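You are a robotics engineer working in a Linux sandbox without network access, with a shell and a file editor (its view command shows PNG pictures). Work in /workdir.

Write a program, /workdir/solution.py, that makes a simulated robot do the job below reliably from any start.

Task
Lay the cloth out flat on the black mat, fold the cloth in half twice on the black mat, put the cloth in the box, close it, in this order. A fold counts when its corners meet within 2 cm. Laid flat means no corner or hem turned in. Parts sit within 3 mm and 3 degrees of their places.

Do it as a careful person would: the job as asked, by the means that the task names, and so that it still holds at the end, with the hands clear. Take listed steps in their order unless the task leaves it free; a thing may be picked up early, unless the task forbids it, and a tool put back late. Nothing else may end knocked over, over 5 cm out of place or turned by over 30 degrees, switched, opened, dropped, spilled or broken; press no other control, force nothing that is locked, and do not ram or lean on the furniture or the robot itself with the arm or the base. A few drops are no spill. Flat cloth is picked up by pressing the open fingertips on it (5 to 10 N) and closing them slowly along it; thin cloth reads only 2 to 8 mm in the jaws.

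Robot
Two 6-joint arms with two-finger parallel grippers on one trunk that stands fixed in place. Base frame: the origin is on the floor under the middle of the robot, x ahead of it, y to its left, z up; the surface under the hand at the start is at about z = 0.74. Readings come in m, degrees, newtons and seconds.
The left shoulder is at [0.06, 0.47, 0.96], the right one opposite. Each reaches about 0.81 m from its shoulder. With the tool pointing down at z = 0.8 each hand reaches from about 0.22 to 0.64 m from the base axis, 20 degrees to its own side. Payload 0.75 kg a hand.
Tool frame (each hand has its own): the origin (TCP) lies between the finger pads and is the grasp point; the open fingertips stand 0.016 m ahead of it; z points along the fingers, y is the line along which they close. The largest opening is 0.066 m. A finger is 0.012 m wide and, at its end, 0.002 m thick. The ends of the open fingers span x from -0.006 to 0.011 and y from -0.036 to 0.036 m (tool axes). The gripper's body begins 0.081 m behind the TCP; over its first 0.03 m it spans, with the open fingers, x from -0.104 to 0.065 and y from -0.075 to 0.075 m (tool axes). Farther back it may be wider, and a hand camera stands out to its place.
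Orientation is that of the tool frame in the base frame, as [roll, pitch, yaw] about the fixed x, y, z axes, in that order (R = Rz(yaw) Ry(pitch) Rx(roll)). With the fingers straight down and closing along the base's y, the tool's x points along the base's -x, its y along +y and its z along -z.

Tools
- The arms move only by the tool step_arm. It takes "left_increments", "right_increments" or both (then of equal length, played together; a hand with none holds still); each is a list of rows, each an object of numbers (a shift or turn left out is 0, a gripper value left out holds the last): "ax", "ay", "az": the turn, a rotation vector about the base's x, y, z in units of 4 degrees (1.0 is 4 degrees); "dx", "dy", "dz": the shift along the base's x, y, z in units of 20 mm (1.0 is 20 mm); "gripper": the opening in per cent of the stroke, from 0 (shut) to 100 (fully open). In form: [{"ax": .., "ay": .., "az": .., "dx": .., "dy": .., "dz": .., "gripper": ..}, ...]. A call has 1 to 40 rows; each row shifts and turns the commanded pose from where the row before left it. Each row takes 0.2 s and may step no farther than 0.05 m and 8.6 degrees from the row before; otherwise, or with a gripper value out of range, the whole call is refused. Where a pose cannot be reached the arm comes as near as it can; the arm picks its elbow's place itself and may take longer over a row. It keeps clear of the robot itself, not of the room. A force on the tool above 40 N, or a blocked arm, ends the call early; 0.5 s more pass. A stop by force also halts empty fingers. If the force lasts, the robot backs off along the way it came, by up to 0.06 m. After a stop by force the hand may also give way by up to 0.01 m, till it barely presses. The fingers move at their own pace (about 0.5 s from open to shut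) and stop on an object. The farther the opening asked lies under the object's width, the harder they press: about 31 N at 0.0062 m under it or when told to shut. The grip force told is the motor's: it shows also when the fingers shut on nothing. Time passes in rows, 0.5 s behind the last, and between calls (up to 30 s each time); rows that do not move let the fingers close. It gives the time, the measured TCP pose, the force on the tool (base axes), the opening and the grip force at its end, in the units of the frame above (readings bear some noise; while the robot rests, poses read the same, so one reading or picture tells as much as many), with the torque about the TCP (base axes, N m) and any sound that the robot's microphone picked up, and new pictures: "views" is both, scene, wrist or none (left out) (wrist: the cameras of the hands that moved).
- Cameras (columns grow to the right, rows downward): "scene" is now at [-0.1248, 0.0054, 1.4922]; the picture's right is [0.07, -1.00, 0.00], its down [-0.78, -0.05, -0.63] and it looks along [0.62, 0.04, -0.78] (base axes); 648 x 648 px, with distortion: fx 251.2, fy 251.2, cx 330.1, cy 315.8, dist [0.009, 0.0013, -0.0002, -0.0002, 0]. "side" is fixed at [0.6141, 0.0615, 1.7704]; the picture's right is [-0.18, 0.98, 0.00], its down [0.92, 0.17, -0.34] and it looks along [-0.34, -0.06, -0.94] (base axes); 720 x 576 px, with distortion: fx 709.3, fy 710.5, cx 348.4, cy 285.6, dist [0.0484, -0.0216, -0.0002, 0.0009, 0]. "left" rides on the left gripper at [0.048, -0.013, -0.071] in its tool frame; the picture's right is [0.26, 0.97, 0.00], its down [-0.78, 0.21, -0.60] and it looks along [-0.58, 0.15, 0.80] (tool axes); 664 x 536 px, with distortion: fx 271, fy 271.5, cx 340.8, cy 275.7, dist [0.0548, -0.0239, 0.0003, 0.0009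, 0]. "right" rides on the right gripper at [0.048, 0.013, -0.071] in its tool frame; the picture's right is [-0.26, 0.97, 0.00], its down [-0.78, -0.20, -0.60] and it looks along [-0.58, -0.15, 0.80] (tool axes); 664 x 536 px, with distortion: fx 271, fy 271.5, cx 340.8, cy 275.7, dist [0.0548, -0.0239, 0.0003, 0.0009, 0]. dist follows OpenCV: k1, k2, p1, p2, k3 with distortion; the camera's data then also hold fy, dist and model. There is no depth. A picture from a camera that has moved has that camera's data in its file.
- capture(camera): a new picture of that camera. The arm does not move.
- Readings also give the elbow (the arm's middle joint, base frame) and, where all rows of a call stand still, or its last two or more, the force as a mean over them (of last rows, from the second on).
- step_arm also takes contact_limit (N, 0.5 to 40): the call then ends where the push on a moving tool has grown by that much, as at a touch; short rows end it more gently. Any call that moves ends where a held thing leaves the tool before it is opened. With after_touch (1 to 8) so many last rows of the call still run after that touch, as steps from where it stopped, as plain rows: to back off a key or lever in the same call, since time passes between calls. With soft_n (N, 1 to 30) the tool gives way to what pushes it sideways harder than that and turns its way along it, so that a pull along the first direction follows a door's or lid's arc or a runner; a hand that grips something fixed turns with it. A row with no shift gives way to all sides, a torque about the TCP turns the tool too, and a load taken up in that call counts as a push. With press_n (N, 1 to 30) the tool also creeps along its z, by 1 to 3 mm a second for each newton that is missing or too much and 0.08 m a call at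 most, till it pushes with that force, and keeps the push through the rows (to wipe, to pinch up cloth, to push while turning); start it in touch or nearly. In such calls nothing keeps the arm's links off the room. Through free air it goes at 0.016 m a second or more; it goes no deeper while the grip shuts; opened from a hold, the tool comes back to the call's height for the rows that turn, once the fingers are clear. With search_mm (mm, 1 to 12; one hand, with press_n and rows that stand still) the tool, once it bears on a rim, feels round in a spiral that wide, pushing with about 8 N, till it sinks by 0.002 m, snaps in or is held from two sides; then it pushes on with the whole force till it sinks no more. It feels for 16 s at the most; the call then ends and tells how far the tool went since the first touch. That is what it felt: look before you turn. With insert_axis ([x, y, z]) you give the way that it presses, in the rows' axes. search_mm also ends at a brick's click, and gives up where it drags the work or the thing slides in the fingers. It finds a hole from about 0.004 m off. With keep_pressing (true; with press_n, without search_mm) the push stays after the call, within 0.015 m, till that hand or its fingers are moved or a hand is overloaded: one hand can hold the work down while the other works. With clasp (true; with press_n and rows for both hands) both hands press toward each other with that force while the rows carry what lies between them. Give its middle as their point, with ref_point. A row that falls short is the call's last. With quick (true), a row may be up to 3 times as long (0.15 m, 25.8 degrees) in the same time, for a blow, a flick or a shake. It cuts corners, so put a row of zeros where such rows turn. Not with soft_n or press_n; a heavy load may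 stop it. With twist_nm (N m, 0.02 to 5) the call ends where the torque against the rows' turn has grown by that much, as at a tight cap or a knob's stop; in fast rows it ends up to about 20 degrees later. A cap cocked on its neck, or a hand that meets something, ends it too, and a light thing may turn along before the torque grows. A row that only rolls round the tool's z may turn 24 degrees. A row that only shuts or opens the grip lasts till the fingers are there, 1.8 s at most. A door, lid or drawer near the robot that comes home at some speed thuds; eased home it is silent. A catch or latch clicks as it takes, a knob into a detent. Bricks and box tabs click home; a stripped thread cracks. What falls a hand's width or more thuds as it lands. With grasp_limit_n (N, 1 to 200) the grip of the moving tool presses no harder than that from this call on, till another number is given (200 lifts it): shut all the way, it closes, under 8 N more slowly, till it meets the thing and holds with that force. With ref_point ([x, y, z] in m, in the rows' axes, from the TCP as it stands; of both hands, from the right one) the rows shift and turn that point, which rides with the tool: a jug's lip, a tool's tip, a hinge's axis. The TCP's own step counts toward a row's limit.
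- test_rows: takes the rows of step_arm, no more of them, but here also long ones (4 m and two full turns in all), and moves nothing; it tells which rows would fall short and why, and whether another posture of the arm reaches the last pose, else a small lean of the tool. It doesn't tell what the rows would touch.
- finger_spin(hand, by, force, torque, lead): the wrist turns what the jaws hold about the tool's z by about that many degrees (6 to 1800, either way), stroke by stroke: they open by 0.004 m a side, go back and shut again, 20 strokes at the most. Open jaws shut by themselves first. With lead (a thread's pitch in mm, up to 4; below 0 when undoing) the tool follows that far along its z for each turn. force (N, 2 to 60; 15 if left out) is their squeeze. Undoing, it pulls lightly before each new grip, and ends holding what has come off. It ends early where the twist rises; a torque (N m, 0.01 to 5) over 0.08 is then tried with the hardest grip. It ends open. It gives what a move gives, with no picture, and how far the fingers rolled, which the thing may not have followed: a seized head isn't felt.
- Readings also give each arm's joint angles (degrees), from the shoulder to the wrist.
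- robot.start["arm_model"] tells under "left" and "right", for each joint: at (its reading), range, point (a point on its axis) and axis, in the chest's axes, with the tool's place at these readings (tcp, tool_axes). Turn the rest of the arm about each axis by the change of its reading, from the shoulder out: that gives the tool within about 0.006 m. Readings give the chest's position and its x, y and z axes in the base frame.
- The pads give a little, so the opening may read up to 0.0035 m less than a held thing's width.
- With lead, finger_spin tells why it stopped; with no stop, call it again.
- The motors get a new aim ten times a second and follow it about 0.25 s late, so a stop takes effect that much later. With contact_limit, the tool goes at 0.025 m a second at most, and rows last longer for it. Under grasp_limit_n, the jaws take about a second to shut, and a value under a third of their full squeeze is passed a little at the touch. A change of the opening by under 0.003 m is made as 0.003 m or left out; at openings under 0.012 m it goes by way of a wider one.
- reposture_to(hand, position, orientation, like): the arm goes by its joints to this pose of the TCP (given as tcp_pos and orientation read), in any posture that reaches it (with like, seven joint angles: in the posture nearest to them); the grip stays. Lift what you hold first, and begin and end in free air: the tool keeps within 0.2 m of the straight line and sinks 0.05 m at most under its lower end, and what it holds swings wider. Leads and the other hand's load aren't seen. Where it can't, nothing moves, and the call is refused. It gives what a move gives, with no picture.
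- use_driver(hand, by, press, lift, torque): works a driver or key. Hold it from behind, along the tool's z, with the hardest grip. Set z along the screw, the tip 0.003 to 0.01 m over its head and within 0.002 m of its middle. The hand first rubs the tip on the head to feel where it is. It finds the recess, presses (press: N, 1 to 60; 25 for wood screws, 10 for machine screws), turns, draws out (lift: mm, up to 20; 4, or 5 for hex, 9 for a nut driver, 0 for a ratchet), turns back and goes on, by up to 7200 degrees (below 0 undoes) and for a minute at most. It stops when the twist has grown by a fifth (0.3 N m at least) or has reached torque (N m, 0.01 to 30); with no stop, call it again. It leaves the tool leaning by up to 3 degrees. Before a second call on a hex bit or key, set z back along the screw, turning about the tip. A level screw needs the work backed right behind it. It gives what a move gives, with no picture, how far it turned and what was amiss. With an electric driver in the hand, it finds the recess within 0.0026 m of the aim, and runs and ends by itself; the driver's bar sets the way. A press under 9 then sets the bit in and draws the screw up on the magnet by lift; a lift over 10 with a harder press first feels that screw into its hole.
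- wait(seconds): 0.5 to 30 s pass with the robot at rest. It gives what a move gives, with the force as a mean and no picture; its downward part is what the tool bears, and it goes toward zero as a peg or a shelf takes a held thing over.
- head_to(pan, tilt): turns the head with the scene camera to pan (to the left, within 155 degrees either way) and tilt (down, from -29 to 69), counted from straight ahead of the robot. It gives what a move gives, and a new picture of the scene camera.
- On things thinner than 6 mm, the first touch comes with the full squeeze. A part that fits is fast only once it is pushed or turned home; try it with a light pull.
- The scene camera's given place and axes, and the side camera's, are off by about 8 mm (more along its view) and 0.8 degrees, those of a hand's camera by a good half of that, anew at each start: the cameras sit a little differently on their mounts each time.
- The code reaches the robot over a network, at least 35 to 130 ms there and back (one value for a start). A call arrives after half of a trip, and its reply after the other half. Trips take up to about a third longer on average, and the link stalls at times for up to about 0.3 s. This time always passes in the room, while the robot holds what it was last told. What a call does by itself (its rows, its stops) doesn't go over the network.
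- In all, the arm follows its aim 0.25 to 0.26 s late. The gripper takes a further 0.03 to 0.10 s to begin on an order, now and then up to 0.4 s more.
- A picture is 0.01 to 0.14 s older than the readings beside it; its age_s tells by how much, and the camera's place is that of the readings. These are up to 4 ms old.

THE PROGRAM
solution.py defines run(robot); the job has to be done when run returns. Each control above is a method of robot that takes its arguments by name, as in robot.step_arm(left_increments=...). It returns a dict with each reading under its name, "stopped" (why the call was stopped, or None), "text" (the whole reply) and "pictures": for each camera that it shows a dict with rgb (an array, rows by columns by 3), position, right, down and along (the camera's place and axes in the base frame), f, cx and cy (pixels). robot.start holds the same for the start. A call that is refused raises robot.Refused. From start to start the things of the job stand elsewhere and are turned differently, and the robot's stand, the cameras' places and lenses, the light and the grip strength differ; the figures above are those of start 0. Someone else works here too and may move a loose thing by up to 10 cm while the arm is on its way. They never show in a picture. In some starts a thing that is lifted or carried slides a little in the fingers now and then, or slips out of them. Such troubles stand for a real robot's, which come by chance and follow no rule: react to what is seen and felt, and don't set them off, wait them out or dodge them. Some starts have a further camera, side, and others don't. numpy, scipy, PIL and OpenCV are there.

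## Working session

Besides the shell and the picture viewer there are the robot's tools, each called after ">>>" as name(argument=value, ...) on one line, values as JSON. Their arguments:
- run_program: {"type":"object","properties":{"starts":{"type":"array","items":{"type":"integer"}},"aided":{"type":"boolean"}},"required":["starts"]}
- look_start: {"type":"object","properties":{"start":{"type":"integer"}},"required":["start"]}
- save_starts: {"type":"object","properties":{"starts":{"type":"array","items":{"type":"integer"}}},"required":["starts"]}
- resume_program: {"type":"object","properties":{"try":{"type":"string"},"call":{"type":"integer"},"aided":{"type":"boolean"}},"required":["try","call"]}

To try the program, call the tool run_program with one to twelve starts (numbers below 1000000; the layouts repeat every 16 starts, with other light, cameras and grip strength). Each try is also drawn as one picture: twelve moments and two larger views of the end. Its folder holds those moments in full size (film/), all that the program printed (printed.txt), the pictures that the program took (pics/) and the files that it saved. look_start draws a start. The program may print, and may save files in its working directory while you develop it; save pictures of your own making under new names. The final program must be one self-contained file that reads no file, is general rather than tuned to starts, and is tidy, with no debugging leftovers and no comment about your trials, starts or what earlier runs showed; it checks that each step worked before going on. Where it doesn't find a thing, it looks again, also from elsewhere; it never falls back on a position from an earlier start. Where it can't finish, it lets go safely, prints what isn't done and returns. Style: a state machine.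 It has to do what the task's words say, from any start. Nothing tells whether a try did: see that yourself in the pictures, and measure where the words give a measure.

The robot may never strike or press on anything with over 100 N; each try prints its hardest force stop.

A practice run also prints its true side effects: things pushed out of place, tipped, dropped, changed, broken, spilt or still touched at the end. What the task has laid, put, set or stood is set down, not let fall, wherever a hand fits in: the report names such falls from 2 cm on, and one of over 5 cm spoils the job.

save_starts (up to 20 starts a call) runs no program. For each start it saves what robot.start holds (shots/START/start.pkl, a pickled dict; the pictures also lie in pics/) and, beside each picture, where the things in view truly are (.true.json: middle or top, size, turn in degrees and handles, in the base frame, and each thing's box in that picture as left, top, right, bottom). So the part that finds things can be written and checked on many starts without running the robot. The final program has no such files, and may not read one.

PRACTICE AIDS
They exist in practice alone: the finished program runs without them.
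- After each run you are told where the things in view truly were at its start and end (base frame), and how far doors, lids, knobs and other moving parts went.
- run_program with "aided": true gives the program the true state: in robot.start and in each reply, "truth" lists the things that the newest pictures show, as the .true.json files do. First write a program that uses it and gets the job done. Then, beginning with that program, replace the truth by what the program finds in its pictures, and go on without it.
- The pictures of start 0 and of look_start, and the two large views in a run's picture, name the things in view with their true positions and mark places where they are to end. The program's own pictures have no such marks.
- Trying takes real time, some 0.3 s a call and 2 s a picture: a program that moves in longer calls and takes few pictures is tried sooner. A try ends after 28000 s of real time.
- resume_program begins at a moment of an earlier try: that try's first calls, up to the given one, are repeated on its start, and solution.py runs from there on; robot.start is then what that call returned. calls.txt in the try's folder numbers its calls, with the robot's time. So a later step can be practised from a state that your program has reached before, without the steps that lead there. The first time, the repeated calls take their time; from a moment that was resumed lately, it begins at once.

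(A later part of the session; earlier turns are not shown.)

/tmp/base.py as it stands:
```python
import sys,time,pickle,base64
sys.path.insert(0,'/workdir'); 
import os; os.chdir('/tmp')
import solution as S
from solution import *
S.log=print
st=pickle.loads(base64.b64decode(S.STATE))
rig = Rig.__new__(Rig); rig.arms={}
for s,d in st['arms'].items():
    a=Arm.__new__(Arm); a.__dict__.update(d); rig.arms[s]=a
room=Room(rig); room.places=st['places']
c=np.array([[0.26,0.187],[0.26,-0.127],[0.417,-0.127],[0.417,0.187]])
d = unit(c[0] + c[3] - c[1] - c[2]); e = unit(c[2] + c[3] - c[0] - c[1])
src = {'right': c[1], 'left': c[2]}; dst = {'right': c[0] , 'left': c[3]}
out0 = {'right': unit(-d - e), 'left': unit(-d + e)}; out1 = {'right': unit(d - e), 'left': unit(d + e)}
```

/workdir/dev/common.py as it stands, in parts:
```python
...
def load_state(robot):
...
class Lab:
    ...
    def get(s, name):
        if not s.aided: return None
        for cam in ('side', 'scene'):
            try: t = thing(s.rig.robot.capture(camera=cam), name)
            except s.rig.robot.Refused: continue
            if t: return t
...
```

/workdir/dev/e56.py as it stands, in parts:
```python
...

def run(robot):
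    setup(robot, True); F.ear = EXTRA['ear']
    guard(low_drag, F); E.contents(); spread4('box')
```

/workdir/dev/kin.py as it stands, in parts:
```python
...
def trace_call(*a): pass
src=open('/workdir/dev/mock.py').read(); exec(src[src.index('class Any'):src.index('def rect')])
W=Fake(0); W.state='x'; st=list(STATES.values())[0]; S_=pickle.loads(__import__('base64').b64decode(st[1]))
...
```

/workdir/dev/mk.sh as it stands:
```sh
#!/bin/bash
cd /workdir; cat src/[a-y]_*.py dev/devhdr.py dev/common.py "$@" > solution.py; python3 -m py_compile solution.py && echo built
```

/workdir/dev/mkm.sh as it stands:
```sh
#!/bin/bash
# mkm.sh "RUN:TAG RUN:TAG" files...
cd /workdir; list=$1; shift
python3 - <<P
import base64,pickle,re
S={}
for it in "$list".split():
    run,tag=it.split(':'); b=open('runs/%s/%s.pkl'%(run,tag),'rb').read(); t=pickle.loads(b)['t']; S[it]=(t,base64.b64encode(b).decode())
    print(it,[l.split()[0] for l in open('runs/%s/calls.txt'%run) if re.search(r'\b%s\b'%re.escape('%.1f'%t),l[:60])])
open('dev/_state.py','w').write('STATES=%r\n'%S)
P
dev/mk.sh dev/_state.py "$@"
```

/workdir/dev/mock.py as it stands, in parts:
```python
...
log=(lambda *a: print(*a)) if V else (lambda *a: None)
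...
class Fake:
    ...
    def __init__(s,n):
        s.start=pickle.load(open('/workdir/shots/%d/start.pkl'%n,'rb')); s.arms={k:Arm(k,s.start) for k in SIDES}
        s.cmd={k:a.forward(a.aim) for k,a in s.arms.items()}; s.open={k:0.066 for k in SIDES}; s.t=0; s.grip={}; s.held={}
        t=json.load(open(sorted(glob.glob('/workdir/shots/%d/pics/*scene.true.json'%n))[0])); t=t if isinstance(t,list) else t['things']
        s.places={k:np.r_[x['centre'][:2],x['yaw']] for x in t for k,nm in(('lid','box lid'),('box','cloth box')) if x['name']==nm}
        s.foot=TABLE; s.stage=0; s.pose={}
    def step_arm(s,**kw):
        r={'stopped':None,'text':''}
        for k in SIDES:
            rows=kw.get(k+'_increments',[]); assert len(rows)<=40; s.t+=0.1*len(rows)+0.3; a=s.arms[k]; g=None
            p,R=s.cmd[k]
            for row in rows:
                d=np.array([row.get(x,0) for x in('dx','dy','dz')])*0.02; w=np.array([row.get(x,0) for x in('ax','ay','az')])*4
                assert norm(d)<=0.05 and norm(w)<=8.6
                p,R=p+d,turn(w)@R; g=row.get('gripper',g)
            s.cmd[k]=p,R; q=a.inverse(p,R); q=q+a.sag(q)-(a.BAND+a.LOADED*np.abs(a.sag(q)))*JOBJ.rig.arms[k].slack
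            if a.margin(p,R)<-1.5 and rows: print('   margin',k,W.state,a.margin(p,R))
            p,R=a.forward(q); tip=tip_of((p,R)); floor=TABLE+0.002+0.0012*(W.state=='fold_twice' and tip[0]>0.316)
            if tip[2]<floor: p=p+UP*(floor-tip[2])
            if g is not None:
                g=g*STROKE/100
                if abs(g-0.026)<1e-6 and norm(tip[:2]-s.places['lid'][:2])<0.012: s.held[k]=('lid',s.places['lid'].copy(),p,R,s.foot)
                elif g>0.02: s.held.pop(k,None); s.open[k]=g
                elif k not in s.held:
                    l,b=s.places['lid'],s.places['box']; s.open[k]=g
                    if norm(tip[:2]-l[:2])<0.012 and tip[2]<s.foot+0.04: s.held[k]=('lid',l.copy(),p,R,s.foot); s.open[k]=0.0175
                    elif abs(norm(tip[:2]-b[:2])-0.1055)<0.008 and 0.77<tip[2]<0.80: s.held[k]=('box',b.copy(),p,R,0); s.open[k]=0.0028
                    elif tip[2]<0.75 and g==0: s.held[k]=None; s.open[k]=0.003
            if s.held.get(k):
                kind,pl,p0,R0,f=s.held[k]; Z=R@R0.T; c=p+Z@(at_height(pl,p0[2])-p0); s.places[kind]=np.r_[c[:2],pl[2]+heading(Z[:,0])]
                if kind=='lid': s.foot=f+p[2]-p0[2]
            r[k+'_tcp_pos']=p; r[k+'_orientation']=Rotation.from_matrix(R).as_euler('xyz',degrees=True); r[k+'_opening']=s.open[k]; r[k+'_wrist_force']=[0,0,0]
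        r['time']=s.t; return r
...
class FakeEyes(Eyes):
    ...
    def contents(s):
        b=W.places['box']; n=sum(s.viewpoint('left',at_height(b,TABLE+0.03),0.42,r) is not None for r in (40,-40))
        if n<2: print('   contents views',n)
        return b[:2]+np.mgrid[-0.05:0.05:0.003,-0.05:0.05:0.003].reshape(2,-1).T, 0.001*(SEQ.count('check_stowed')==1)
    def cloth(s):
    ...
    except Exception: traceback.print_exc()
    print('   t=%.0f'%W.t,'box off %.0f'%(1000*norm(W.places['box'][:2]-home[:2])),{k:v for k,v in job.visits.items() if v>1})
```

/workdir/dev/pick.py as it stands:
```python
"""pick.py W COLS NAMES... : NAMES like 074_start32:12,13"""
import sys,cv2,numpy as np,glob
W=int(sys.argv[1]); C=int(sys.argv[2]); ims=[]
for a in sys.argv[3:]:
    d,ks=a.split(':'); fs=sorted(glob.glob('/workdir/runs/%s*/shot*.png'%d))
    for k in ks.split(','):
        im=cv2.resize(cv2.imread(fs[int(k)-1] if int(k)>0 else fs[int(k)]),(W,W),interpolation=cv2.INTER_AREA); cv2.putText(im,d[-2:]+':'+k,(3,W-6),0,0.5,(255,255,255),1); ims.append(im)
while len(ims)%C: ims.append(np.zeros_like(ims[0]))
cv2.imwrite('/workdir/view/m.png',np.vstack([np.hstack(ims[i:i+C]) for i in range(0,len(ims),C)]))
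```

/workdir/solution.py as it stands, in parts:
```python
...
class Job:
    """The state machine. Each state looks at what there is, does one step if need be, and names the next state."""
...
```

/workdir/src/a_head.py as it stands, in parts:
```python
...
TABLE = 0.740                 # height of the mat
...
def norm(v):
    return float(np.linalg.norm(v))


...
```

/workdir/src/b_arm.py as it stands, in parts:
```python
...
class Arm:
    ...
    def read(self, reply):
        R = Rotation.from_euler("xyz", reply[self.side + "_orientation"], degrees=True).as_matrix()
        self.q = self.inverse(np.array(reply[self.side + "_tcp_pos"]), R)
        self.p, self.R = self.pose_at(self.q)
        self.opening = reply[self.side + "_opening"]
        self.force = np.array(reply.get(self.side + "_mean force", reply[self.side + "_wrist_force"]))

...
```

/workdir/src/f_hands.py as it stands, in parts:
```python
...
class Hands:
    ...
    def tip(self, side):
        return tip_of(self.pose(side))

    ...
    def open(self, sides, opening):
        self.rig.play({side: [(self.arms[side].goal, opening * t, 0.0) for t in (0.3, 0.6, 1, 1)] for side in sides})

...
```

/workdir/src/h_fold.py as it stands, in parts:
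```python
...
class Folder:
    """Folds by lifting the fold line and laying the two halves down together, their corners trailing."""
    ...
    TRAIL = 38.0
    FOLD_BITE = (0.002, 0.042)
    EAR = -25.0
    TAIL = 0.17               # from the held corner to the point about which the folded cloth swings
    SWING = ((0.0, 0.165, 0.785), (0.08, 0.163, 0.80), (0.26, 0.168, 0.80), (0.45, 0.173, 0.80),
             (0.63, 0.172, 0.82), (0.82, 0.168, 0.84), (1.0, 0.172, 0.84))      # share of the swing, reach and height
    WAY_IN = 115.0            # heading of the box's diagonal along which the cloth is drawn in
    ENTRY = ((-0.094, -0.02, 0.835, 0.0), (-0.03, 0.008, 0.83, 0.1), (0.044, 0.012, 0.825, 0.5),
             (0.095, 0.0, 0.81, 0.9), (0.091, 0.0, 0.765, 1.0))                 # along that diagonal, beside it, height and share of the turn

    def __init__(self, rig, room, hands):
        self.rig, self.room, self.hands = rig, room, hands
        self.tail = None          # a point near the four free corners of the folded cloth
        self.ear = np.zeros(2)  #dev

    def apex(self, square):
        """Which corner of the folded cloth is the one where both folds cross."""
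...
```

```bash
cd /workdir && python3 - <<'EOF'
s=open('dev/mock.py').read()
s=s.replace("floor=TABLE+0.002+0.0012*(W.state=='fold_twice' and tip[0]>0.316)","floor=TABLE+0.002+0.0012*(W.state=='fold_twice' and tip[0]>0.316)+0.003*(W.state=='check_packet' and abs(tip[0]-0.38)<0.076)")
s=s.replace("'box off %.0f'%(1000*norm(W.places['box'][:2]-home[:2]))","'box off %.0f %.0f'%(1000*norm(W.places['box'][:2]-home[:2]),W.places['box'][2]-home[2])")
open('dev/mock.py','w').write(s)
open('dev/base.py','a').write('''
def job_at(robot):
    global JOB, EXTRA
    rig, room, EXTRA = load_state(robot)
    job = Job.__new__(Job); real = Rig, Room
    globals().update(Rig=lambda r: rig, Room=lambda r: room); job.__init__(robot); globals().update(Rig=real[0], Room=real[1])
    JOB = Lab(rig, room); job.home = EXTRA.get('home'); job.spreader.held = EXTRA.get('held', [])
    return job

def finish(job, state):
    try: job.run(state)
    except SystemExit: log('TIME')
    except Exception: log(traceback.format_exc())
    log('END t=%.0f' % job.rig.reply['time'], {k: v for k, v in job.visits.items() if v})
''')
open('dev/e57.py','w').write('''
def run(robot):
    job = job_at(robot); job.folder.ear = EXTRA['ear']; job.folder.tail = np.array([0.45, 0.08]); job.home = np.array([0.42, 0.29, -4.0])
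    Folder.WAY_IN = 103.0; Job.BOX_ASIDE[2] = 58.0
    def stop():
        job.eyes.contents(); raise SystemExit
    job.fetch_lid = stop
    finish(job, 'check_packet')
''')
EOF
cat dev/off.py; (python3 dev/mock.py "range(0,8)" > /tmp/m1.txt 2>&1 & python3 dev/mock.py "range(8,16)" > /tmp/m2.txt 2>&1; wait); cat /tmp/m1.txt /tmp/m2.txt | cut -c1-230; dev/mkm.sh "088_start48:packet" dev/base.py dev/e57.py
```

```text
import sys,glob,os,pickle,io,builtins
src=''.join(open(f).read() for f in sorted(glob.glob('/workdir/src/[a-y]_*.py')))
exec(src)
np.set_printoptions(precision=4, suppress=True, linewidth=170)
log=print
def mkview(d):
    v=View.__new__(View); v.__dict__.update(d); return v
def load(f):
    d=pickle.load(open(f,'rb')); d['views']=[mkview(v) for v in d['views']]; return d
def thing(r, n):
    t = [t for t in r.get('truth', []) if t['name'] == n]
    return t[0] if t else None
def state(f):
    st=pickle.load(open(f,'rb')); rig=Rig.__new__(Rig); rig.arms={}; rig.scene_error=st['scene']; rig.stopped=None
    for s,d in st['arms'].items():
        a=Arm.__new__(Arm); a.__dict__.update(d); rig.arms[s]=a
    room=Room(rig); room.places=st['places']; return rig,room
_c=open('/workdir/dev/common.py').read()
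exec(_c[_c.index('def topview'):_c.index('SHOTS = []')]); exec(_c[_c.index('def mosaic'):_c.index('class Lab')])
def grid(ims,cols,out='/workdir/view/m.png'):
    ims=list(ims)
    while len(ims)%cols: ims.append(np.zeros_like(ims[0]))
    cv2.imwrite(out,np.vstack([np.hstack(ims[i:i+cols]) for i in range(0,len(ims),cols)]))
start 0
Gave up at 'check_stowed'. Not done: put it in the box, close the box.
   t=609 box off 96 -9 {'clear': 3, 'spread': 5, 'iron': 2, 'check_stowed': 11}
start 1
Gave up at 'check_stowed'. Not done: put it in the box, close the box.
   t=609 box off 76 27 {'clear': 3, 'spread': 5, 'iron': 2, 'check_stowed': 11}
start 2
Gave up at 'check_stowed'. Not done: put it in the box, close the box.
   t=609 box off 113 15 {'clear': 3, 'spread': 5, 'iron': 2, 'check_stowed': 11}
start 3
Gave up at 'check_stowed'. Not done: put it in the box, close the box.
   t=603 box off 83 -15 {'clear': 3, 'spread': 5, 'iron': 2, 'check_stowed': 11}
start 4
Gave up at 'check_stowed'. Not done: put it in the box, close the box.
   t=604 box off 53 -25 {'clear': 3, 'spread': 5, 'iron': 2, 'check_stowed': 11}
start 5
Gave up at 'check_stowed'. Not done: put it in the box, close the box.
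   t=606 box off 161 16 {'clear': 3, 'spread': 5, 'iron': 2, 'check_stowed': 11}
start 6
Gave up at 'check_stowed'. Not done: put it in the box, close the box.
   t=605 box off 110 18 {'clear': 3, 'spread': 5, 'iron': 2, 'check_stowed': 11}
start 7
Gave up at 'check_stowed'. Not done: put it in the box, close the box.
   t=608 box off 164 -0 {'clear': 3, 'spread': 5, 'iron': 2, 'check_stowed': 11}
start 8
Gave up at 'check_stowed'. Not done: put it in the box, close the box.
   t=612 box off 59 -24 {'clear': 3, 'spread': 5, 'iron': 2, 'check_stowed': 11}
start 9
Gave up at 'check_stowed'. Not done: put it in the box, close the box.
   t=612 box off 201 -0 {'clear': 3, 'spread': 5, 'iron': 2, 'check_stowed': 11}
start 10
Gave up at 'check_stowed'. Not done: put it in the box, close the box.
   t=614 box off 211 -12 {'clear': 3, 'spread': 5, 'iron': 2, 'check_stowed': 11}
start 11
Gave up at 'check_stowed'. Not done: put it in the box, close the box.
   t=606 box off 102 27 {'clear': 3, 'spread': 5, 'iron': 2, 'check_stowed': 11}
start 12
Gave up at 'check_stowed'. Not done: put it in the box, close the box.
   t=610 box off 136 34 {'clear': 3, 'spread': 5, 'iron': 2, 'check_stowed': 11}
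start 13
Gave up at 'check_stowed'. Not done: put it in the box, close the box.
   t=860 box off 162 -26 {'clear': 4, 'spread': 7, 'iron': 3, 'fold_once': 2, 'check_strip': 2, 'fold_twice': 2, 'check_packet': 2, 'check_stowed': 11}
start 14
Gave up at 'check_stowed'. Not done: put it in the box, close the box.
   t=605 box off 219 -3 {'clear': 3, 'spread': 5, 'iron': 2, 'check_stowed': 11}
start 15
Gave up at 'check_stowed'. Not done: put it in the box, close the box.
   t=604 box off 160 -32 {'clear': 3, 'spread': 5, 'iron': 2, 'check_stowed': 11}
088_start48:packet ['342']
built
```

>>> resume_program(try="088_start48", call=342, aided=true)

```text
start 48: the program ran to its end; ended at 691 s after 103 calls; force stops 0; side effects: none; picture: runs/092_start48/film.png
truly, at the start (base frame, m): cloth middle [0.454, 0.008, 0.764], its own corners [[0.368, 0.081, 0.741], [0.45, -0.004, 0.741], [0.454, -0.095, 0.751], [0.493, 0.087, 0.741]], 21% lying open; black mat top [0.483, 0.03, 0.74], turned -90.0 degrees; box top [0.416, 0.294, 0.744], turned -4.0 degrees; cloth box middle [0.416, 0.294, 0.77], turned -4.0 degrees; box lid middle [0.383, -0.254, 0.759], turned 94.0 degrees
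truly, at the end (base frame, m): cloth middle [0.425, 0.33, 0.749], its own corners [[0.48, 0.239, 0.753], [0.482, 0.241, 0.751], [0.491, 0.252, 0.745], [0.48, 0.241, 0.754]], 25% lying open; black mat top [0.483, 0.03, 0.74], turned -90.0 degrees; box top [0.421, 0.296, 0.744], turned -7.0 degrees; cloth box middle [0.421, 0.296, 0.77], turned -7.0 degrees; box lid middle [0.361, -0.47, 0.759], turned 90.0 degrees; swabs carton middle [0.723, 0.483, 0.845], turned -92.0 degrees
```

```bash
cd /workdir && sed -i "s/return b\[:2\]+np.mgrid\[-0.05:0.05:0.003,-0.05:0.05:0.003\].reshape(2,-1).T, /return (b[:2]+np.mgrid[-0.05:0.05:0.003,-0.05:0.05:0.003].reshape(2,-1).T)[:9999*JOBJ.stowed], /" dev/mock.py; cat dev/last.sh; dev/last.sh | cut -c1-220
```

```text
#!/bin/bash
cd /workdir; date -u; d=$(ls -d runs/* | tail -1); echo $d; grep -vE "FEEL|SQUARE" $d/log.txt | cut -c1-${1:-230}; cat -n $d/shots.txt | tr '\n\t' '; ' | tr -s ' '
runs/092_start48
STATE 088_start48:packet 526.9
== check_packet 1 t=528
TRUTH look 1 check_packet t=534 open 0.26 top 0.76 sides [2, 7, 14, 11] max 14 [[0.456, 0.082, 0.748], [0.459, 0.076, 0.746], [0.449, 0.084, 0.741], [0.455, 0.08, 0.749]]
PACKET 3
  THICK 3.00
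== stow 1 t=555
SAVED stow1 time 554.8
FIND box left [ 0.4066  0.3886 -4.8572] 116
  HEIGHT box 0.6
FIND box left [ 0.4068  0.3887 -4.7641] 116
  HEIGHT box 0.7
  GRASP left 0.0026 [-1.9579  0.0174 -0.8354]
== check_packet 2 t=582
TRUTH look 2 check_packet t=588 open 0.26 top 0.76 sides [3, 6, 14, 10] max 14 [[0.457, 0.082, 0.747], [0.459, 0.076, 0.746], [0.449, 0.084, 0.741], [0.455, 0.081, 0.749]]
PACKET 3
  THICK 2.98
== stow 2 t=608
SAVED stow2 time 608.4
FIND box left [  0.4096   0.3866 -23.3149] 109
  HEIGHT box 0.7
  EAROFF [-5. 15.]
  TAKEN 0.0033
TRUTH way 0.003 t=635 open 0.17 top 0.862 sides [3, 3, 14, 16] max 16 [[0.407, 0.098, 0.747], [0.405, 0.1, 0.745], [0.418, 0.096, 0.741], [0.404, 0.098, 0.748]]
TRUTH way 0.003 t=642 open 0.22 top 0.787 sides [2, 3, 16, 19] max 19 [[0.452, 0.315, 0.752], [0.454, 0.316, 0.75], [0.467, 0.324, 0.745], [0.452, 0.316, 0.754]]
== check_stowed 1 t=646
TRUTH box t=658 open 0.25 top 0.776 sides [2, 3, 16, 19] max 19 [[0.452, 0.315, 0.753], [0.454, 0.316, 0.751], [0.467, 0.324, 0.745], [0.452, 0.317, 0.754]]
INBOX 8
CONTENTS 0.024183 0.0
== return_box 1 t=658
SAVED return_box1 time 658.0
FIND box left [  0.4095   0.3865 -23.3828] 109
  HEIGHT box 0.7
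  GRASP left 0.0026 [ 0.5003  0.6081 -0.1571]
== return_box 2 t=682
SAVED return_box2 time 681.5
== fetch_lid 1 t=684
TRUTH box t=690 open 0.25 top 0.776 sides [2, 3, 15, 18] max 19 [[0.48, 0.239, 0.753], [0.482, 0.241, 0.751], [0.491, 0.252, 0.745], [0.48, 0.241, 0.754]]
INBOX 9
TIME
END t=690 {'check_packet': 2, 'stow': 2, 'check_stowed': 1, 'return_box': 2, 'fetch_lid': 1}
 1 1 check_packet 0.26; 2 2 check_packet 0.26; 3 way; 4 way; 5 box; 6 box;
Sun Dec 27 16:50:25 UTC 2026
```

```bash
cd /workdir && python3 dev/pick.py 380 4 092:3,4,5,6
```

```text
(no output)
```

View /workdir/view/m.png

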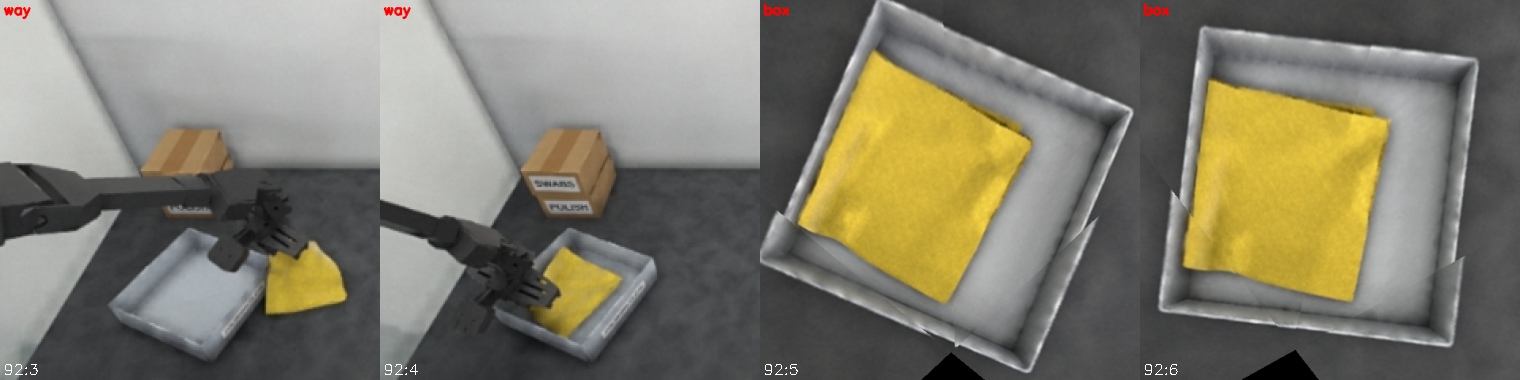

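```bash
cd /workdir && sed -i 's/(0.095, 0.0, 0.81, 0.9), (0.091, 0.0, 0.765, 1.0))/(0.091, 0.0, 0.81, 0.9), (0.087, 0.0, 0.765, 1.0))/' src/h_fold.py && cat > dev/full.py <<'EOF'
import traceback
def run(robot):
    global JOB
    job = Job(robot); JOB = Lab(job.rig, job.room); JOB.limit = 900
    try: job.run()
    except SystemExit: log('TIME')
    except Exception: log(traceback.format_exc())
    log('END t=%.0f' % job.rig.reply['time'], {k: v for k, v in job.visits.items() if v})
EOF
(python3 dev/mock.py "range(0,8)" > /tmp/m1.txt 2>&1 & python3 dev/mock.py "range(8,16)" > /tmp/m2.txt 2>&1; wait); cat /tmp/m1.txt /tmp/m2.txt | cut -c1-200 | grep -v "^The cloth lies"; dev/mk.sh dev/full.py
```

```text
start 0
   t=781 box off 0 -3 {'clear': 3, 'spread': 7, 'iron': 3, 'fold_once': 2, 'check_strip': 2, 'fold_twice': 2, 'check_packet': 2, 'stow': 2, 'check_stowed': 3, 'return_box': 2, 'fetch_lid': 3, 'close':
start 1
   t=780 box off 0 3 {'clear': 3, 'spread': 7, 'iron': 3, 'fold_once': 2, 'check_strip': 2, 'fold_twice': 2, 'check_packet': 2, 'stow': 2, 'check_stowed': 3, 'return_box': 2, 'fetch_lid': 3, 'close': 
start 2
   t=780 box off 0 3 {'clear': 3, 'spread': 7, 'iron': 3, 'fold_once': 2, 'check_strip': 2, 'fold_twice': 2, 'check_packet': 2, 'stow': 2, 'check_stowed': 3, 'return_box': 2, 'fetch_lid': 3, 'close': 
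start 3
   t=779 box off 0 -3 {'clear': 3, 'spread': 7, 'iron': 3, 'fold_once': 2, 'check_strip': 2, 'fold_twice': 2, 'check_packet': 2, 'stow': 2, 'check_stowed': 3, 'return_box': 2, 'fetch_lid': 3, 'close':
start 4
   t=781 box off 0 -3 {'clear': 3, 'spread': 7, 'iron': 3, 'fold_once': 2, 'check_strip': 2, 'fold_twice': 2, 'check_packet': 2, 'stow': 2, 'check_stowed': 3, 'return_box': 2, 'fetch_lid': 3, 'close':
start 5
   t=785 box off 0 3 {'clear': 3, 'spread': 7, 'iron': 3, 'fold_once': 2, 'check_strip': 2, 'fold_twice': 2, 'check_packet': 2, 'stow': 2, 'check_stowed': 3, 'return_box': 2, 'fetch_lid': 3, 'close': 
start 6
   t=782 box off 0 3 {'clear': 3, 'spread': 7, 'iron': 3, 'fold_once': 2, 'check_strip': 2, 'fold_twice': 2, 'check_packet': 2, 'stow': 2, 'check_stowed': 3, 'return_box': 2, 'fetch_lid': 3, 'close': 
start 7
   t=780 box off 0 -0 {'clear': 3, 'spread': 7, 'iron': 3, 'fold_once': 2, 'check_strip': 2, 'fold_twice': 2, 'check_packet': 2, 'stow': 2, 'check_stowed': 3, 'return_box': 2, 'fetch_lid': 3, 'close':
start 8
   t=782 box off 0 -3 {'clear': 3, 'spread': 7, 'iron': 3, 'fold_once': 2, 'check_strip': 2, 'fold_twice': 2, 'check_packet': 2, 'stow': 2, 'check_stowed': 3, 'return_box': 2, 'fetch_lid': 3, 'close':
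start 9
   t=787 box off 0 -0 {'clear': 3, 'spread': 7, 'iron': 3, 'fold_once': 2, 'check_strip': 2, 'fold_twice': 2, 'check_packet': 2, 'stow': 2, 'check_stowed': 3, 'return_box': 2, 'fetch_lid': 3, 'close':
start 10
   t=789 box off 0 -3 {'clear': 3, 'spread': 7, 'iron': 3, 'fold_once': 2, 'check_strip': 2, 'fold_twice': 2, 'check_packet': 2, 'stow': 2, 'check_stowed': 3, 'return_box': 2, 'fetch_lid': 3, 'close':
start 11
   t=1013 box off 0 3 {'clear': 3, 'spread': 9, 'iron': 4, 'fold_once': 3, 'check_strip': 3, 'fold_twice': 3, 'check_packet': 3, 'stow': 2, 'check_stowed': 3, 'return_box': 2, 'fetch_lid': 3, 'close':
start 12
   t=781 box off 0 3 {'clear': 3, 'spread': 7, 'iron': 3, 'fold_once': 2, 'check_strip': 2, 'fold_twice': 2, 'check_packet': 2, 'stow': 2, 'check_stowed': 3, 'return_box': 2, 'fetch_lid': 3, 'close': 
start 13
   t=1030 box off 0 -3 {'clear': 4, 'spread': 9, 'iron': 4, 'fold_once': 3, 'check_strip': 3, 'fold_twice': 3, 'check_packet': 3, 'stow': 2, 'check_stowed': 3, 'return_box': 2, 'fetch_lid': 3, 'close'
start 14
   t=1021 box off 0 -3 {'clear': 3, 'spread': 9, 'iron': 4, 'fold_once': 3, 'check_strip': 3, 'fold_twice': 3, 'check_packet': 3, 'stow': 2, 'check_stowed': 3, 'return_box': 2, 'fetch_lid': 3, 'close'
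start 15
   t=782 box off 0 -3 {'clear': 3, 'spread': 7, 'iron': 3, 'fold_once': 2, 'check_strip': 2, 'fold_twice': 2, 'check_packet': 2, 'stow': 2, 'check_stowed': 3, 'return_box': 2, 'fetch_lid': 3, 'close':
built
```

>>> run_program(starts=[80,81,82,83,84,85,86,87,88,89,90,91], aided=true)

```text
start 80: the program ran to its end; ended at 853 s after 511 calls; force stops 0; side effects: none; picture: runs/093_start80/film.png
truly, at the start (base frame, m): cloth middle [0.454, 0.008, 0.764], its own corners [[0.368, 0.081, 0.741], [0.45, -0.004, 0.741], [0.454, -0.095, 0.751], [0.493, 0.087, 0.741]], 21% lying open; box top [0.416, 0.294, 0.744], turned -4.0 degrees; cloth box middle [0.416, 0.294, 0.77], turned -4.0 degrees; box lid middle [0.383, -0.254, 0.759], turned 94.0 degrees
truly, at the end (base frame, m): black mat top [0.483, 0.03, 0.74], turned -90.0 degrees; cloth box middle [0.416, 0.299, 0.77], turned -7.0 degrees; box lid middle [0.417, 0.299, 0.81], turned 83.0 degrees
The cloth lies folded in the box, and the box is closed.

start 81: the program ran to its end; ended at 701 s after 457 calls; force stops 0; side effects: none; picture: runs/093_start81/film.png
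truly, at the start (base frame, m): cloth middle [0.428, 0.006, 0.763], its own corners [[0.342, 0.072, 0.741], [0.4, -0.017, 0.741], [0.429, -0.097, 0.741], [0.507, 0.082, 0.741]], 20% lying open; black mat top [0.483, 0.03, 0.74], turned -90.0 degrees; box top [0.466, 0.338, 0.744], turned 126.0 degrees; cloth box middle [0.466, 0.338, 0.77], turned 126.0 degrees; box lid middle [0.364, -0.271, 0.759], turned 175.0 degrees
truly, at the end (base frame, m): black mat top [0.483, 0.03, 0.74], turned -90.0 degrees; cloth box middle [0.462, 0.342, 0.77], turned 131.0 degrees; box lid middle [0.464, 0.342, 0.81], turned 131.0 degrees; swabs carton middle [0.723, 0.483, 0.845], turned -92.0 degrees
The cloth lies folded in the box, and the box is closed.

start 82: the program ran to its end; ended at 948 s after 505 calls; force stops 0; side effects: none; picture: runs/093_start82/film.png
truly, at the start (base frame, m): cloth middle [0.479, -0.072, 0.762], its own corners [[0.406, 0.023, 0.741], [0.457, -0.075, 0.741], [0.454, -0.16, 0.751], [0.57, -0.007, 0.741]], 27% lying open; black mat top [0.483, -0.02, 0.74], turned -90.0 degrees; box top [0.41, 0.277, 0.744], turned -42.0 degrees; cloth box middle [0.41, 0.277, 0.77], turned -42.0 degrees; box lid middle [0.352, -0.35, 0.759], turned -7.0 degrees
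truly, at the end (base frame, m): cloth middle [0.421, -0.012, 0.742], its own corners [[0.273, 0.147, 0.75], [0.258, -0.154, 0.751], [0.57, -0.177, 0.741], [0.568, 0.12, 0.741]], 98% lying open; black mat top [0.483, -0.02, 0.74], turned -90.0 degrees; box top [0.409, 0.383, 0.744], turned -28.0 degrees; cloth box middle [0.409, 0.383, 0.77], turned -28.0 degrees; box lid middle [0.359, -0.469, 0.759], turned 0.0 degrees; swabs carton middle [0.723, 0.433, 0.845], turned -92.0 degrees; polish carton middle [0.723, 0.427, 0.775], turned -90.0 degrees

start 83: the program ran to its end; ended at 906 s after 557 calls; force stops 0; side effects: none; picture: runs/093_start83/film.png
truly, at the start (base frame, m): cloth middle [0.488, -0.063, 0.765], its own corners [[0.409, 0.015, 0.741], [0.475, -0.07, 0.741], [0.469, -0.171, 0.741], [0.588, 0.008, 0.741]], 22% lying open; black mat top [0.533, -0.02, 0.74], turned -90.0 degrees; box top [0.421, 0.308, 0.744], turned -88.0 degrees; cloth box middle [0.421, 0.308, 0.77], turned -88.0 degrees; box lid middle [0.482, -0.359, 0.759], turned -97.0 degrees
truly, at the end (base frame, m): cloth middle [0.375, 0.006, 0.745], its own corners [[0.457, 0.076, 0.741], [0.455, 0.061, 0.753], [0.447, 0.073, 0.741], [0.456, 0.07, 0.741]], 26% lying open; black mat top [0.533, -0.02, 0.74], turned -90.0 degrees; box top [0.412, 0.382, 0.744], turned -102.0 degrees; cloth box middle [0.412, 0.382, 0.77], turned -102.0 degrees; box lid middle [0.356, -0.47, 0.759], turned -91.0 degrees
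Trouble at 'fold_twice': an arm fell short of its way

start 84: the program ran to its end; ended at 1009 s after 634 calls; force stops 0; side effects: none; picture: runs/093_start84/film.png
truly, at the start (base frame, m): cloth middle [0.455, -0.025, 0.768], its own corners [[0.396, 0.062, 0.741], [0.44, -0.027, 0.741], [0.417, -0.122, 0.741], [0.533, 0.056, 0.75]], 18% lying open; black mat top [0.483, 0.03, 0.74], turned -90.0 degrees; box top [0.463, 0.39, 0.744], turned -78.0 degrees; cloth box middle [0.463, 0.39, 0.77], turned -78.0 degrees; box lid middle [0.455, -0.331, 0.759], turned 24.0 degrees
truly, at the end (base frame, m): black mat top [0.483, 0.03, 0.74], turned -90.0 degrees; cloth box middle [0.448, 0.386, 0.77], turned -83.0 degrees; box lid middle [0.448, 0.386, 0.81], turned -83.0 degrees; swabs carton middle [0.723, 0.483, 0.845], turned -92.0 degrees
The cloth lies folded in the box, and the box is closed.

start 85: the program ran to its end; ended at 666 s after 423 calls; force stops 0; side effects: none; picture: runs/093_start85/film.png
truly, at the start (base frame, m): cloth middle [0.526, 0.017, 0.761], its own corners [[0.444, 0.099, 0.741], [0.504, -0.003, 0.741], [0.536, -0.06, 0.77], [0.565, 0.101, 0.741]], 25% lying open; black mat top [0.533, 0.03, 0.74], turned -90.0 degrees; box top [0.509, 0.263, 0.744], turned 47.0 degrees; cloth box middle [0.509, 0.263, 0.77], turned 47.0 degrees; box lid middle [0.595, -0.219, 0.759], turned -91.0 degrees
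truly, at the end (base frame, m): black mat top [0.533, 0.03, 0.74], turned -90.0 degrees; cloth box middle [0.488, 0.276, 0.77], turned 50.0 degrees; box lid middle [0.488, 0.276, 0.81], turned -130.0 degrees
The cloth lies folded in the box, and the box is closed.

start 86: the program ran to its end; ended at 731 s after 465 calls; force stops 0; side effects: none; picture: runs/093_start86/film.png
truly, at the start (base frame, m): cloth middle [0.406, -0.037, 0.765], its own corners [[0.328, 0.036, 0.741], [0.4, -0.056, 0.741], [0.419, -0.141, 0.741], [0.401, 0.059, 0.749]], 19% lying open; black mat top [0.533, -0.02, 0.74], turned -90.0 degrees; box top [0.395, 0.281, 0.744], turned 45.0 degrees; cloth box middle [0.395, 0.281, 0.77], turned 45.0 degrees; box lid middle [0.475, -0.324, 0.759], turned -81.0 degrees; swabs carton middle [0.773, 0.433, 0.845], turned -92.0 degrees
truly, at the end (base frame, m): black mat top [0.533, -0.02, 0.74], turned -90.0 degrees; cloth box middle [0.461, 0.298, 0.77], turned 51.0 degrees; box lid middle [0.461, 0.297, 0.81], turned -129.0 degrees
The cloth lies folded in the box, and the box is closed.

start 87: the program ran to its end; ended at 705 s after 443 calls; force stops 0; side effects: none; picture: runs/093_start87/film.png
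truly, at the start (base frame, m): cloth middle [0.44, -0.002, 0.765], its own corners [[0.339, 0.046, 0.741], [0.424, -0.017, 0.741], [0.452, -0.079, 0.758], [0.436, 0.087, 0.741]], 22% lying open; black mat top [0.483, -0.02, 0.74], turned -90.0 degrees; box top [0.452, 0.231, 0.744], turned 157.0 degrees; cloth box middle [0.452, 0.231, 0.77], turned 157.0 degrees; box lid middle [0.443, -0.403, 0.759], turned -180.0 degrees
truly, at the end (base frame, m): black mat top [0.483, -0.02, 0.74], turned -90.0 degrees; cloth box middle [0.45, 0.235, 0.77], turned 158.0 degrees; box lid middle [0.45, 0.236, 0.81], turned 68.0 degrees; swabs carton middle [0.723, 0.433, 0.845], turned -92.0 degrees
The cloth lies folded in the box, and the box is closed.

start 88: the program ran to its end; ended at 746 s after 476 calls; force stops 0; side effects: none; picture: runs/093_start88/film.png
truly, at the start (base frame, m): cloth middle [0.515, 0.004, 0.765], its own corners [[0.417, 0.065, 0.741], [0.496, -0.016, 0.741], [0.524, -0.073, 0.741], [0.528, 0.066, 0.741]], 20% lying open; black mat top [0.533, -0.02, 0.74], turned -90.0 degrees; box top [0.467, 0.376, 0.744], turned -169.0 degrees; cloth box middle [0.467, 0.376, 0.77], turned -169.0 degrees; box lid middle [0.484, -0.312, 0.759], turned 31.0 degrees
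truly, at the end (base frame, m): black mat top [0.533, -0.02, 0.74], turned -90.0 degrees; cloth box middle [0.459, 0.378, 0.77], turned -174.0 degrees; box lid middle [0.459, 0.378, 0.81], turned -84.0 degrees
The cloth lies folded in the box, and the box is closed.

start 89: the program ran to its end; ended at 1255 s after 813 calls; force stops 0; side effects: none; picture: runs/093_start89/film.png
truly, at the start (base frame, m): cloth middle [0.506, -0.022, 0.766], its own corners [[0.406, 0.018, 0.741], [0.491, -0.04, 0.741], [0.524, -0.122, 0.742], [0.525, 0.037, 0.741]], 20% lying open; black mat top [0.583, -0.02, 0.74], turned -90.0 degrees; box top [0.535, 0.232, 0.744], turned -21.0 degrees; cloth box middle [0.535, 0.232, 0.77], turned -21.0 degrees; box lid middle [0.549, -0.302, 0.759], turned 18.0 degrees
truly, at the end (base frame, m): black mat top [0.583, -0.02, 0.74], turned -90.0 degrees; cloth box middle [0.533, 0.237, 0.77], turned -22.0 degrees; box lid middle [0.533, 0.238, 0.81], turned -111.0 degrees
The cloth lies folded in the box, and the box is closed.

start 90: the program ran to its end; ended at 919 s after 568 calls; force stops 1, the hardest at 40 N; side effects: none; picture: runs/093_start90/film.png
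truly, at the start (base frame, m): cloth middle [0.473, 0.01, 0.764], its own corners [[0.381, 0.072, 0.741], [0.45, 0.002, 0.741], [0.474, -0.088, 0.741], [0.546, 0.041, 0.741]], 19% lying open; black mat top [0.583, 0.03, 0.74], turned -90.0 degrees; box top [0.569, 0.252, 0.744], turned 179.0 degrees; cloth box middle [0.569, 0.252, 0.77], turned 179.0 degrees; box lid middle [0.537, -0.27, 0.759], turned 130.0 degrees
truly, at the end (base frame, m): cloth middle [0.406, 0.005, 0.744], its own corners [[0.552, -0.02, 0.75], [0.57, -0.083, 0.741], [0.266, -0.105, 0.741], [0.248, -0.017, 0.75]], 59% lying open; black mat top [0.583, 0.03, 0.74], turned -90.0 degrees; box top [0.413, 0.381, 0.744], turned 167.0 degrees; cloth box middle [0.413, 0.381, 0.77], turned 167.0 degrees; box lid middle [0.355, -0.473, 0.759], turned 91.0 degrees

start 91: the program ran to its end; ended at 961 s after 625 calls; force stops 0; side effects: none; picture: runs/093_start91/film.png
truly, at the start (base frame, m): cloth middle [0.476, -0.015, 0.764], its own corners [[0.372, 0.032, 0.741], [0.456, -0.036, 0.741], [0.482, -0.082, 0.741], [0.505, 0.093, 0.741]], 23% lying open; black mat top [0.483, -0.02, 0.74], turned -90.0 degrees; box top [0.379, 0.293, 0.744], turned 126.0 degrees; cloth box middle [0.379, 0.293, 0.77], turned 126.0 degrees; box lid middle [0.376, -0.417, 0.759], turned 22.0 degrees
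truly, at the end (base frame, m): black mat top [0.483, -0.02, 0.74], turned -90.0 degrees; cloth box middle [0.379, 0.304, 0.77], turned 131.0 degrees; box lid middle [0.38, 0.304, 0.81], turned -49.0 degrees; swabs carton middle [0.723, 0.433, 0.845], turned -92.0 degrees
The cloth lies folded in the box, and the box is closed.
```

```bash
cd /workdir && for d in runs/093_*; do echo "--- $d"; grep -E "^END|TROUBLE|^TIME|Traceback" $d/log.txt | cut -c1-260; awk '/^TRUTH look/{t=$0} /^== fold_once/{print "  F1 " u " | " c} /^UNEVEN/{u=$2} /^CORNERS/{c=$0} /^STRIP/{match(t,/sides [^\]]*\] max [0-9]+/); print "  " $0, substr(t,RSTART,RLENGTH)} /^PACKET/{match(t,/max [0-9]+/); printf "  %s %s", $0, substr(t,RSTART,RLENGTH)} /THICK/{print $0} /EAROFF|TAKEN/{printf "%s", $0} /^TRUTH box/{match($0,/open [0-9.]+ top [0-9.]+/); a=substr($0,RSTART,RLENGTH); match($0,/max [0-9]+/); printf "  BOX %s %s ", a, substr($0,RSTART,RLENGTH)} /^INBOX/{printf "%s ", $0} /^CONTENTS/{print $0}' $d/log.txt | cut -c1-200; done
```

```text
--- runs/093_start80
END t=853 {'survey': 1, 'clear': 3, 'spread': 8, 'iron': 1, 'fold_once': 1, 'check_strip': 1, 'fold_twice': 1, 'check_packet': 1, 'stow': 1, 'check_stowed': 1, 'return_box': 2, 'fetch_lid': 3, 'close': 2, 'check_closed': 2}
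  F1 0.79 | CORNERS ironed k0=c1 in10 lat-1 z1 b11 | k1=c2 in-2 lat2 z3 b2 | k2=c3 in7 lat-2 z1 b12 | k3=c0 in1 lat2 z9 b1
  STRIP 2 sides [311, 6, 309, 8] max 315
  PACKET 17 max 10  THICK 3.26
  EAROFF [-2. 13.]  TAKEN 0.0043  BOX open 0.24 top 0.787 max 16 INBOX 18 CONTENTS 0.024237 0.0
--- runs/093_start81
END t=701 {'survey': 1, 'clear': 3, 'spread': 6, 'iron': 2, 'fold_once': 1, 'check_strip': 1, 'fold_twice': 1, 'check_packet': 1, 'stow': 1, 'check_stowed': 1, 'return_box': 2, 'fetch_lid': 2, 'close': 1, 'check_closed': 1}
  F1 0.77 | CORNERS ironed k0=c1 in7 lat1 z1 b12 | k1=c2 in7 lat-1 z8 b7 | k2=c3 in5 lat-6 z11 b2 | k3=c0 in-3 lat2 z1 b3
  STRIP 7 sides [314, 10, 307, 13] max 316
  PACKET 14 max 14  THICK 2.62
  EAROFF [1. 4.]  TAKEN 0.0022  BOX open 0.27 top 0.776 max 77 INBOX 53 CONTENTS 0.026793 0.0
--- runs/093_start82
TIME
END t=948 {'survey': 1, 'clear': 3, 'spread': 18, 'iron': 1}
--- runs/093_start83
TROUBLE fold_twice an arm fell short of its way
TIME
END t=906 {'survey': 1, 'clear': 3, 'spread': 11, 'iron': 2, 'fold_once': 2, 'check_strip': 2, 'fold_twice': 2, 'check_packet': 2}
  F1 0.92 | CORNERS ironed k0=c0 in4 lat-5 z3 b6 | k1=c1 in1 lat2 z7 b5 | k2=c2 in5 lat2 z7 b5 | k3=c3 in10 lat4 z1 b11
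  STRIP 13 sides [10, 311, 14, 315] max 323
  PACKET 21 max 24  THICK 1.52
  F1 0.92 | CORNERS ironed k0=c1 in7 lat-5 z8 b9 | k1=c2 in-1 lat0 z11 b4 | k2=c3 in12 lat5 z1 b14 | k3=c0 in4 lat0 z5 b2
  STRIP 3 sides [315, 14, 306, 9] max 315
  PACKET 17 max 20  THICK 1.70
--- runs/093_start84
END t=1009 {'survey': 1, 'clear': 3, 'spread': 11, 'iron': 3, 'fold_once': 1, 'check_strip': 1, 'fold_twice': 1, 'check_packet': 1, 'stow': 1, 'check_stowed': 1, 'return_box': 2, 'fetch_lid': 3, 'close': 2, 'check_closed': 3}
  F1 0.73 | CORNERS ironed k0=c3 in11 lat2 z14 b11 | k1=c2 in6 lat3 z3 b8 | k2=c1 in5 lat2 z9 b5 | k3=c0 in11 lat-8 z10 b9
  STRIP 5 sides [15, 307, 16, 309] max 314
  PACKET 16 max 26  THICK 1.90
  EAROFF [0. 7.]  TAKEN 0.0033  BOX open 0.19 top 0.789 max 41 INBOX inf CONTENTS 0.018801000000000002 0.0
--- runs/093_start85
END t=666 {'survey': 1, 'clear': 3, 'spread': 5, 'iron': 1, 'fold_once': 1, 'check_strip': 1, 'fold_twice': 1, 'check_packet': 1, 'stow': 1, 'check_stowed': 1, 'return_box': 2, 'fetch_lid': 2, 'close': 1, 'check_closed': 1}
  F1 0.97 | CORNERS ironed k0=c3 in1 lat-3 z1 b5 | k1=c0 in-1 lat8 z8 b5 | k2=c1 in8 lat-5 z10 b3 | k3=c2 in7 lat-11 z1 b14
  STRIP 1 sides [307, 14, 318, 6] max 318
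  PACKET 11 max 20  THICK 2.32
  EAROFF [ 1. 19.]  TAKEN 0.0037  BOX open 0.23 top 0.787 max 24 INBOX 11 CONTENTS 0.022518 0.0
--- runs/093_start86
END t=731 {'survey': 1, 'clear': 4, 'spread': 6, 'iron': 1, 'fold_once': 1, 'check_strip': 1, 'fold_twice': 1, 'check_packet': 1, 'stow': 1, 'check_stowed': 1, 'return_box': 2, 'fetch_lid': 2, 'close': 1, 'check_closed': 1}
  F1 0.95 | CORNERS ironed k0=c1 in15 lat-0 z1 b14 | k1=c0 in-4 lat6 z11 b4 | k2=c3 in6 lat5 z4 b6 | k3=c2 in6 lat-4 z1 b7
  STRIP 6 sides [13, 308, 6, 317] max 317
  PACKET 16 max 21  THICK 2.28
  EAROFF [-5. 12.]  TAKEN 0.0036  BOX open 0.24 top 0.788 max 22 INBOX 22 CONTENTS 0.023571 9e-06
--- runs/093_start87
END t=704 {'survey': 1, 'clear': 4, 'spread': 5, 'iron': 1, 'fold_once': 1, 'check_strip': 1, 'fold_twice': 1, 'check_packet': 1, 'stow': 1, 'check_stowed': 1, 'return_box': 2, 'fetch_lid': 3, 'close': 2, 'check_closed': 2}
  F1 0.82 | CORNERS ironed k0=c3 in7 lat-2 z1 b12 | k1=c0 in2 lat2 z2 b4 | k2=c1 in10 lat2 z1 b12 | k3=c2 in6 lat1 z1 b11
  STRIP 1 sides [312, 11, 312, 4] max 315
  PACKET 11 max 17  THICK 2.09
  EAROFF [-4. 20.]  TAKEN 0.0027  BOX open 0.26 top 0.779 max 28 INBOX 30 CONTENTS 0.025830000000000002 0.0
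--- runs/093_start88
END t=746 {'survey': 1, 'clear': 3, 'spread': 7, 'iron': 2, 'fold_once': 1, 'check_strip': 1, 'fold_twice': 1, 'check_packet': 1, 'stow': 1, 'check_stowed': 1, 'return_box': 2, 'fetch_lid': 2, 'close': 1, 'check_closed': 1}
  F1 0.56 | CORNERS ironed k0=c3 in10 lat8 z1 b8 | k1=c2 in9 lat-3 z9 b7 | k2=c1 in-6 lat-3 z3 b2 | k3=c0 in3 lat3 z3 b6
  STRIP 6 sides [4, 316, 14, 312] max 316
  PACKET 22 max 11  THICK 3.34
  EAROFF [-5. 17.]  TAKEN 0.0043  BOX open 0.25 top 0.784 max 17 INBOX 0 CONTENTS 0.024147000000000002 0.0
--- runs/093_start89
END t=1255 {'survey': 1, 'clear': 3, 'spread': 14, 'iron': 2, 'fold_once': 2, 'check_strip': 2, 'fold_twice': 2, 'check_packet': 2, 'stow': 1, 'check_stowed': 1, 'return_box': 2, 'fetch_lid': 2, 'close': 1, 'check_closed': 1}
  F1 0.57 | CORNERS ironed k0=c2 in3 lat0 z1 b9 | k1=c3 in3 lat4 z5 b4 | k2=c0 in8 lat-2 z1 b7 | k3=c1 in6 lat-4 z10 b6
  STRIP 4 sides [20, 315, 4, 307] max 315
  PACKET inf max 259  F1 0.77 | CORNERS ironed k0=c2 in-0 lat3 z1 b5 | k1=c3 in11 lat8 z8 b12 | k2=c0 in0 lat1 z1 b2 | k3=c1 in3 lat-4 z1 b8
  STRIP 3 sides [19, 318, 5, 308] max 318
  PACKET 12 max 15  THICK 2.49
  EAROFF [-7. 16.]  TAKEN 0.0039  BOX open 0.25 top 0.781 max 22 INBOX 19 CONTENTS 0.024525 0.0
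--- runs/093_start90
TIME
END t=919 {'survey': 1, 'clear': 3, 'spread': 15, 'iron': 2, 'fold_once': 1, 'check_strip': 1, 'fold_twice': 1, 'check_packet': 1}
  F1 0.64 | CORNERS ironed k0=c1 in6 lat1 z10 b7 | k1=c2 in5 lat-3 z9 b10 | k2=c3 in7 lat3 z4 b8 | k3=c0 in2 lat-2 z8 b5
  STRIP 3 sides [310, 14, 309, 6] max 314
  PACKET 22 max 22  THICK 1.86
--- runs/093_start91
END t=961 {'survey': 1, 'clear': 3, 'spread': 12, 'iron': 3, 'fold_once': 1, 'check_strip': 1, 'fold_twice': 1, 'check_packet': 1, 'stow': 1, 'check_stowed': 1, 'return_box': 2, 'fetch_lid': 2, 'close': 1, 'check_closed': 1}
  F1 0.66 | CORNERS ironed k0=c1 in10 lat-4 z7 b10 | k1=c0 in-4 lat-2 z1 b4 | k2=c3 in11 lat12 z15 b6 | k3=c2 in6 lat-1 z8 b2
  STRIP 3 sides [5, 311, 14, 316] max 318
  PACKET 15 max 19  THICK 2.48
  EAROFF [-7. 17.]  TAKEN 0.0032  BOX open 0.26 top 0.769 max 18 INBOX 0 CONTENTS 0.025821 0.0
```

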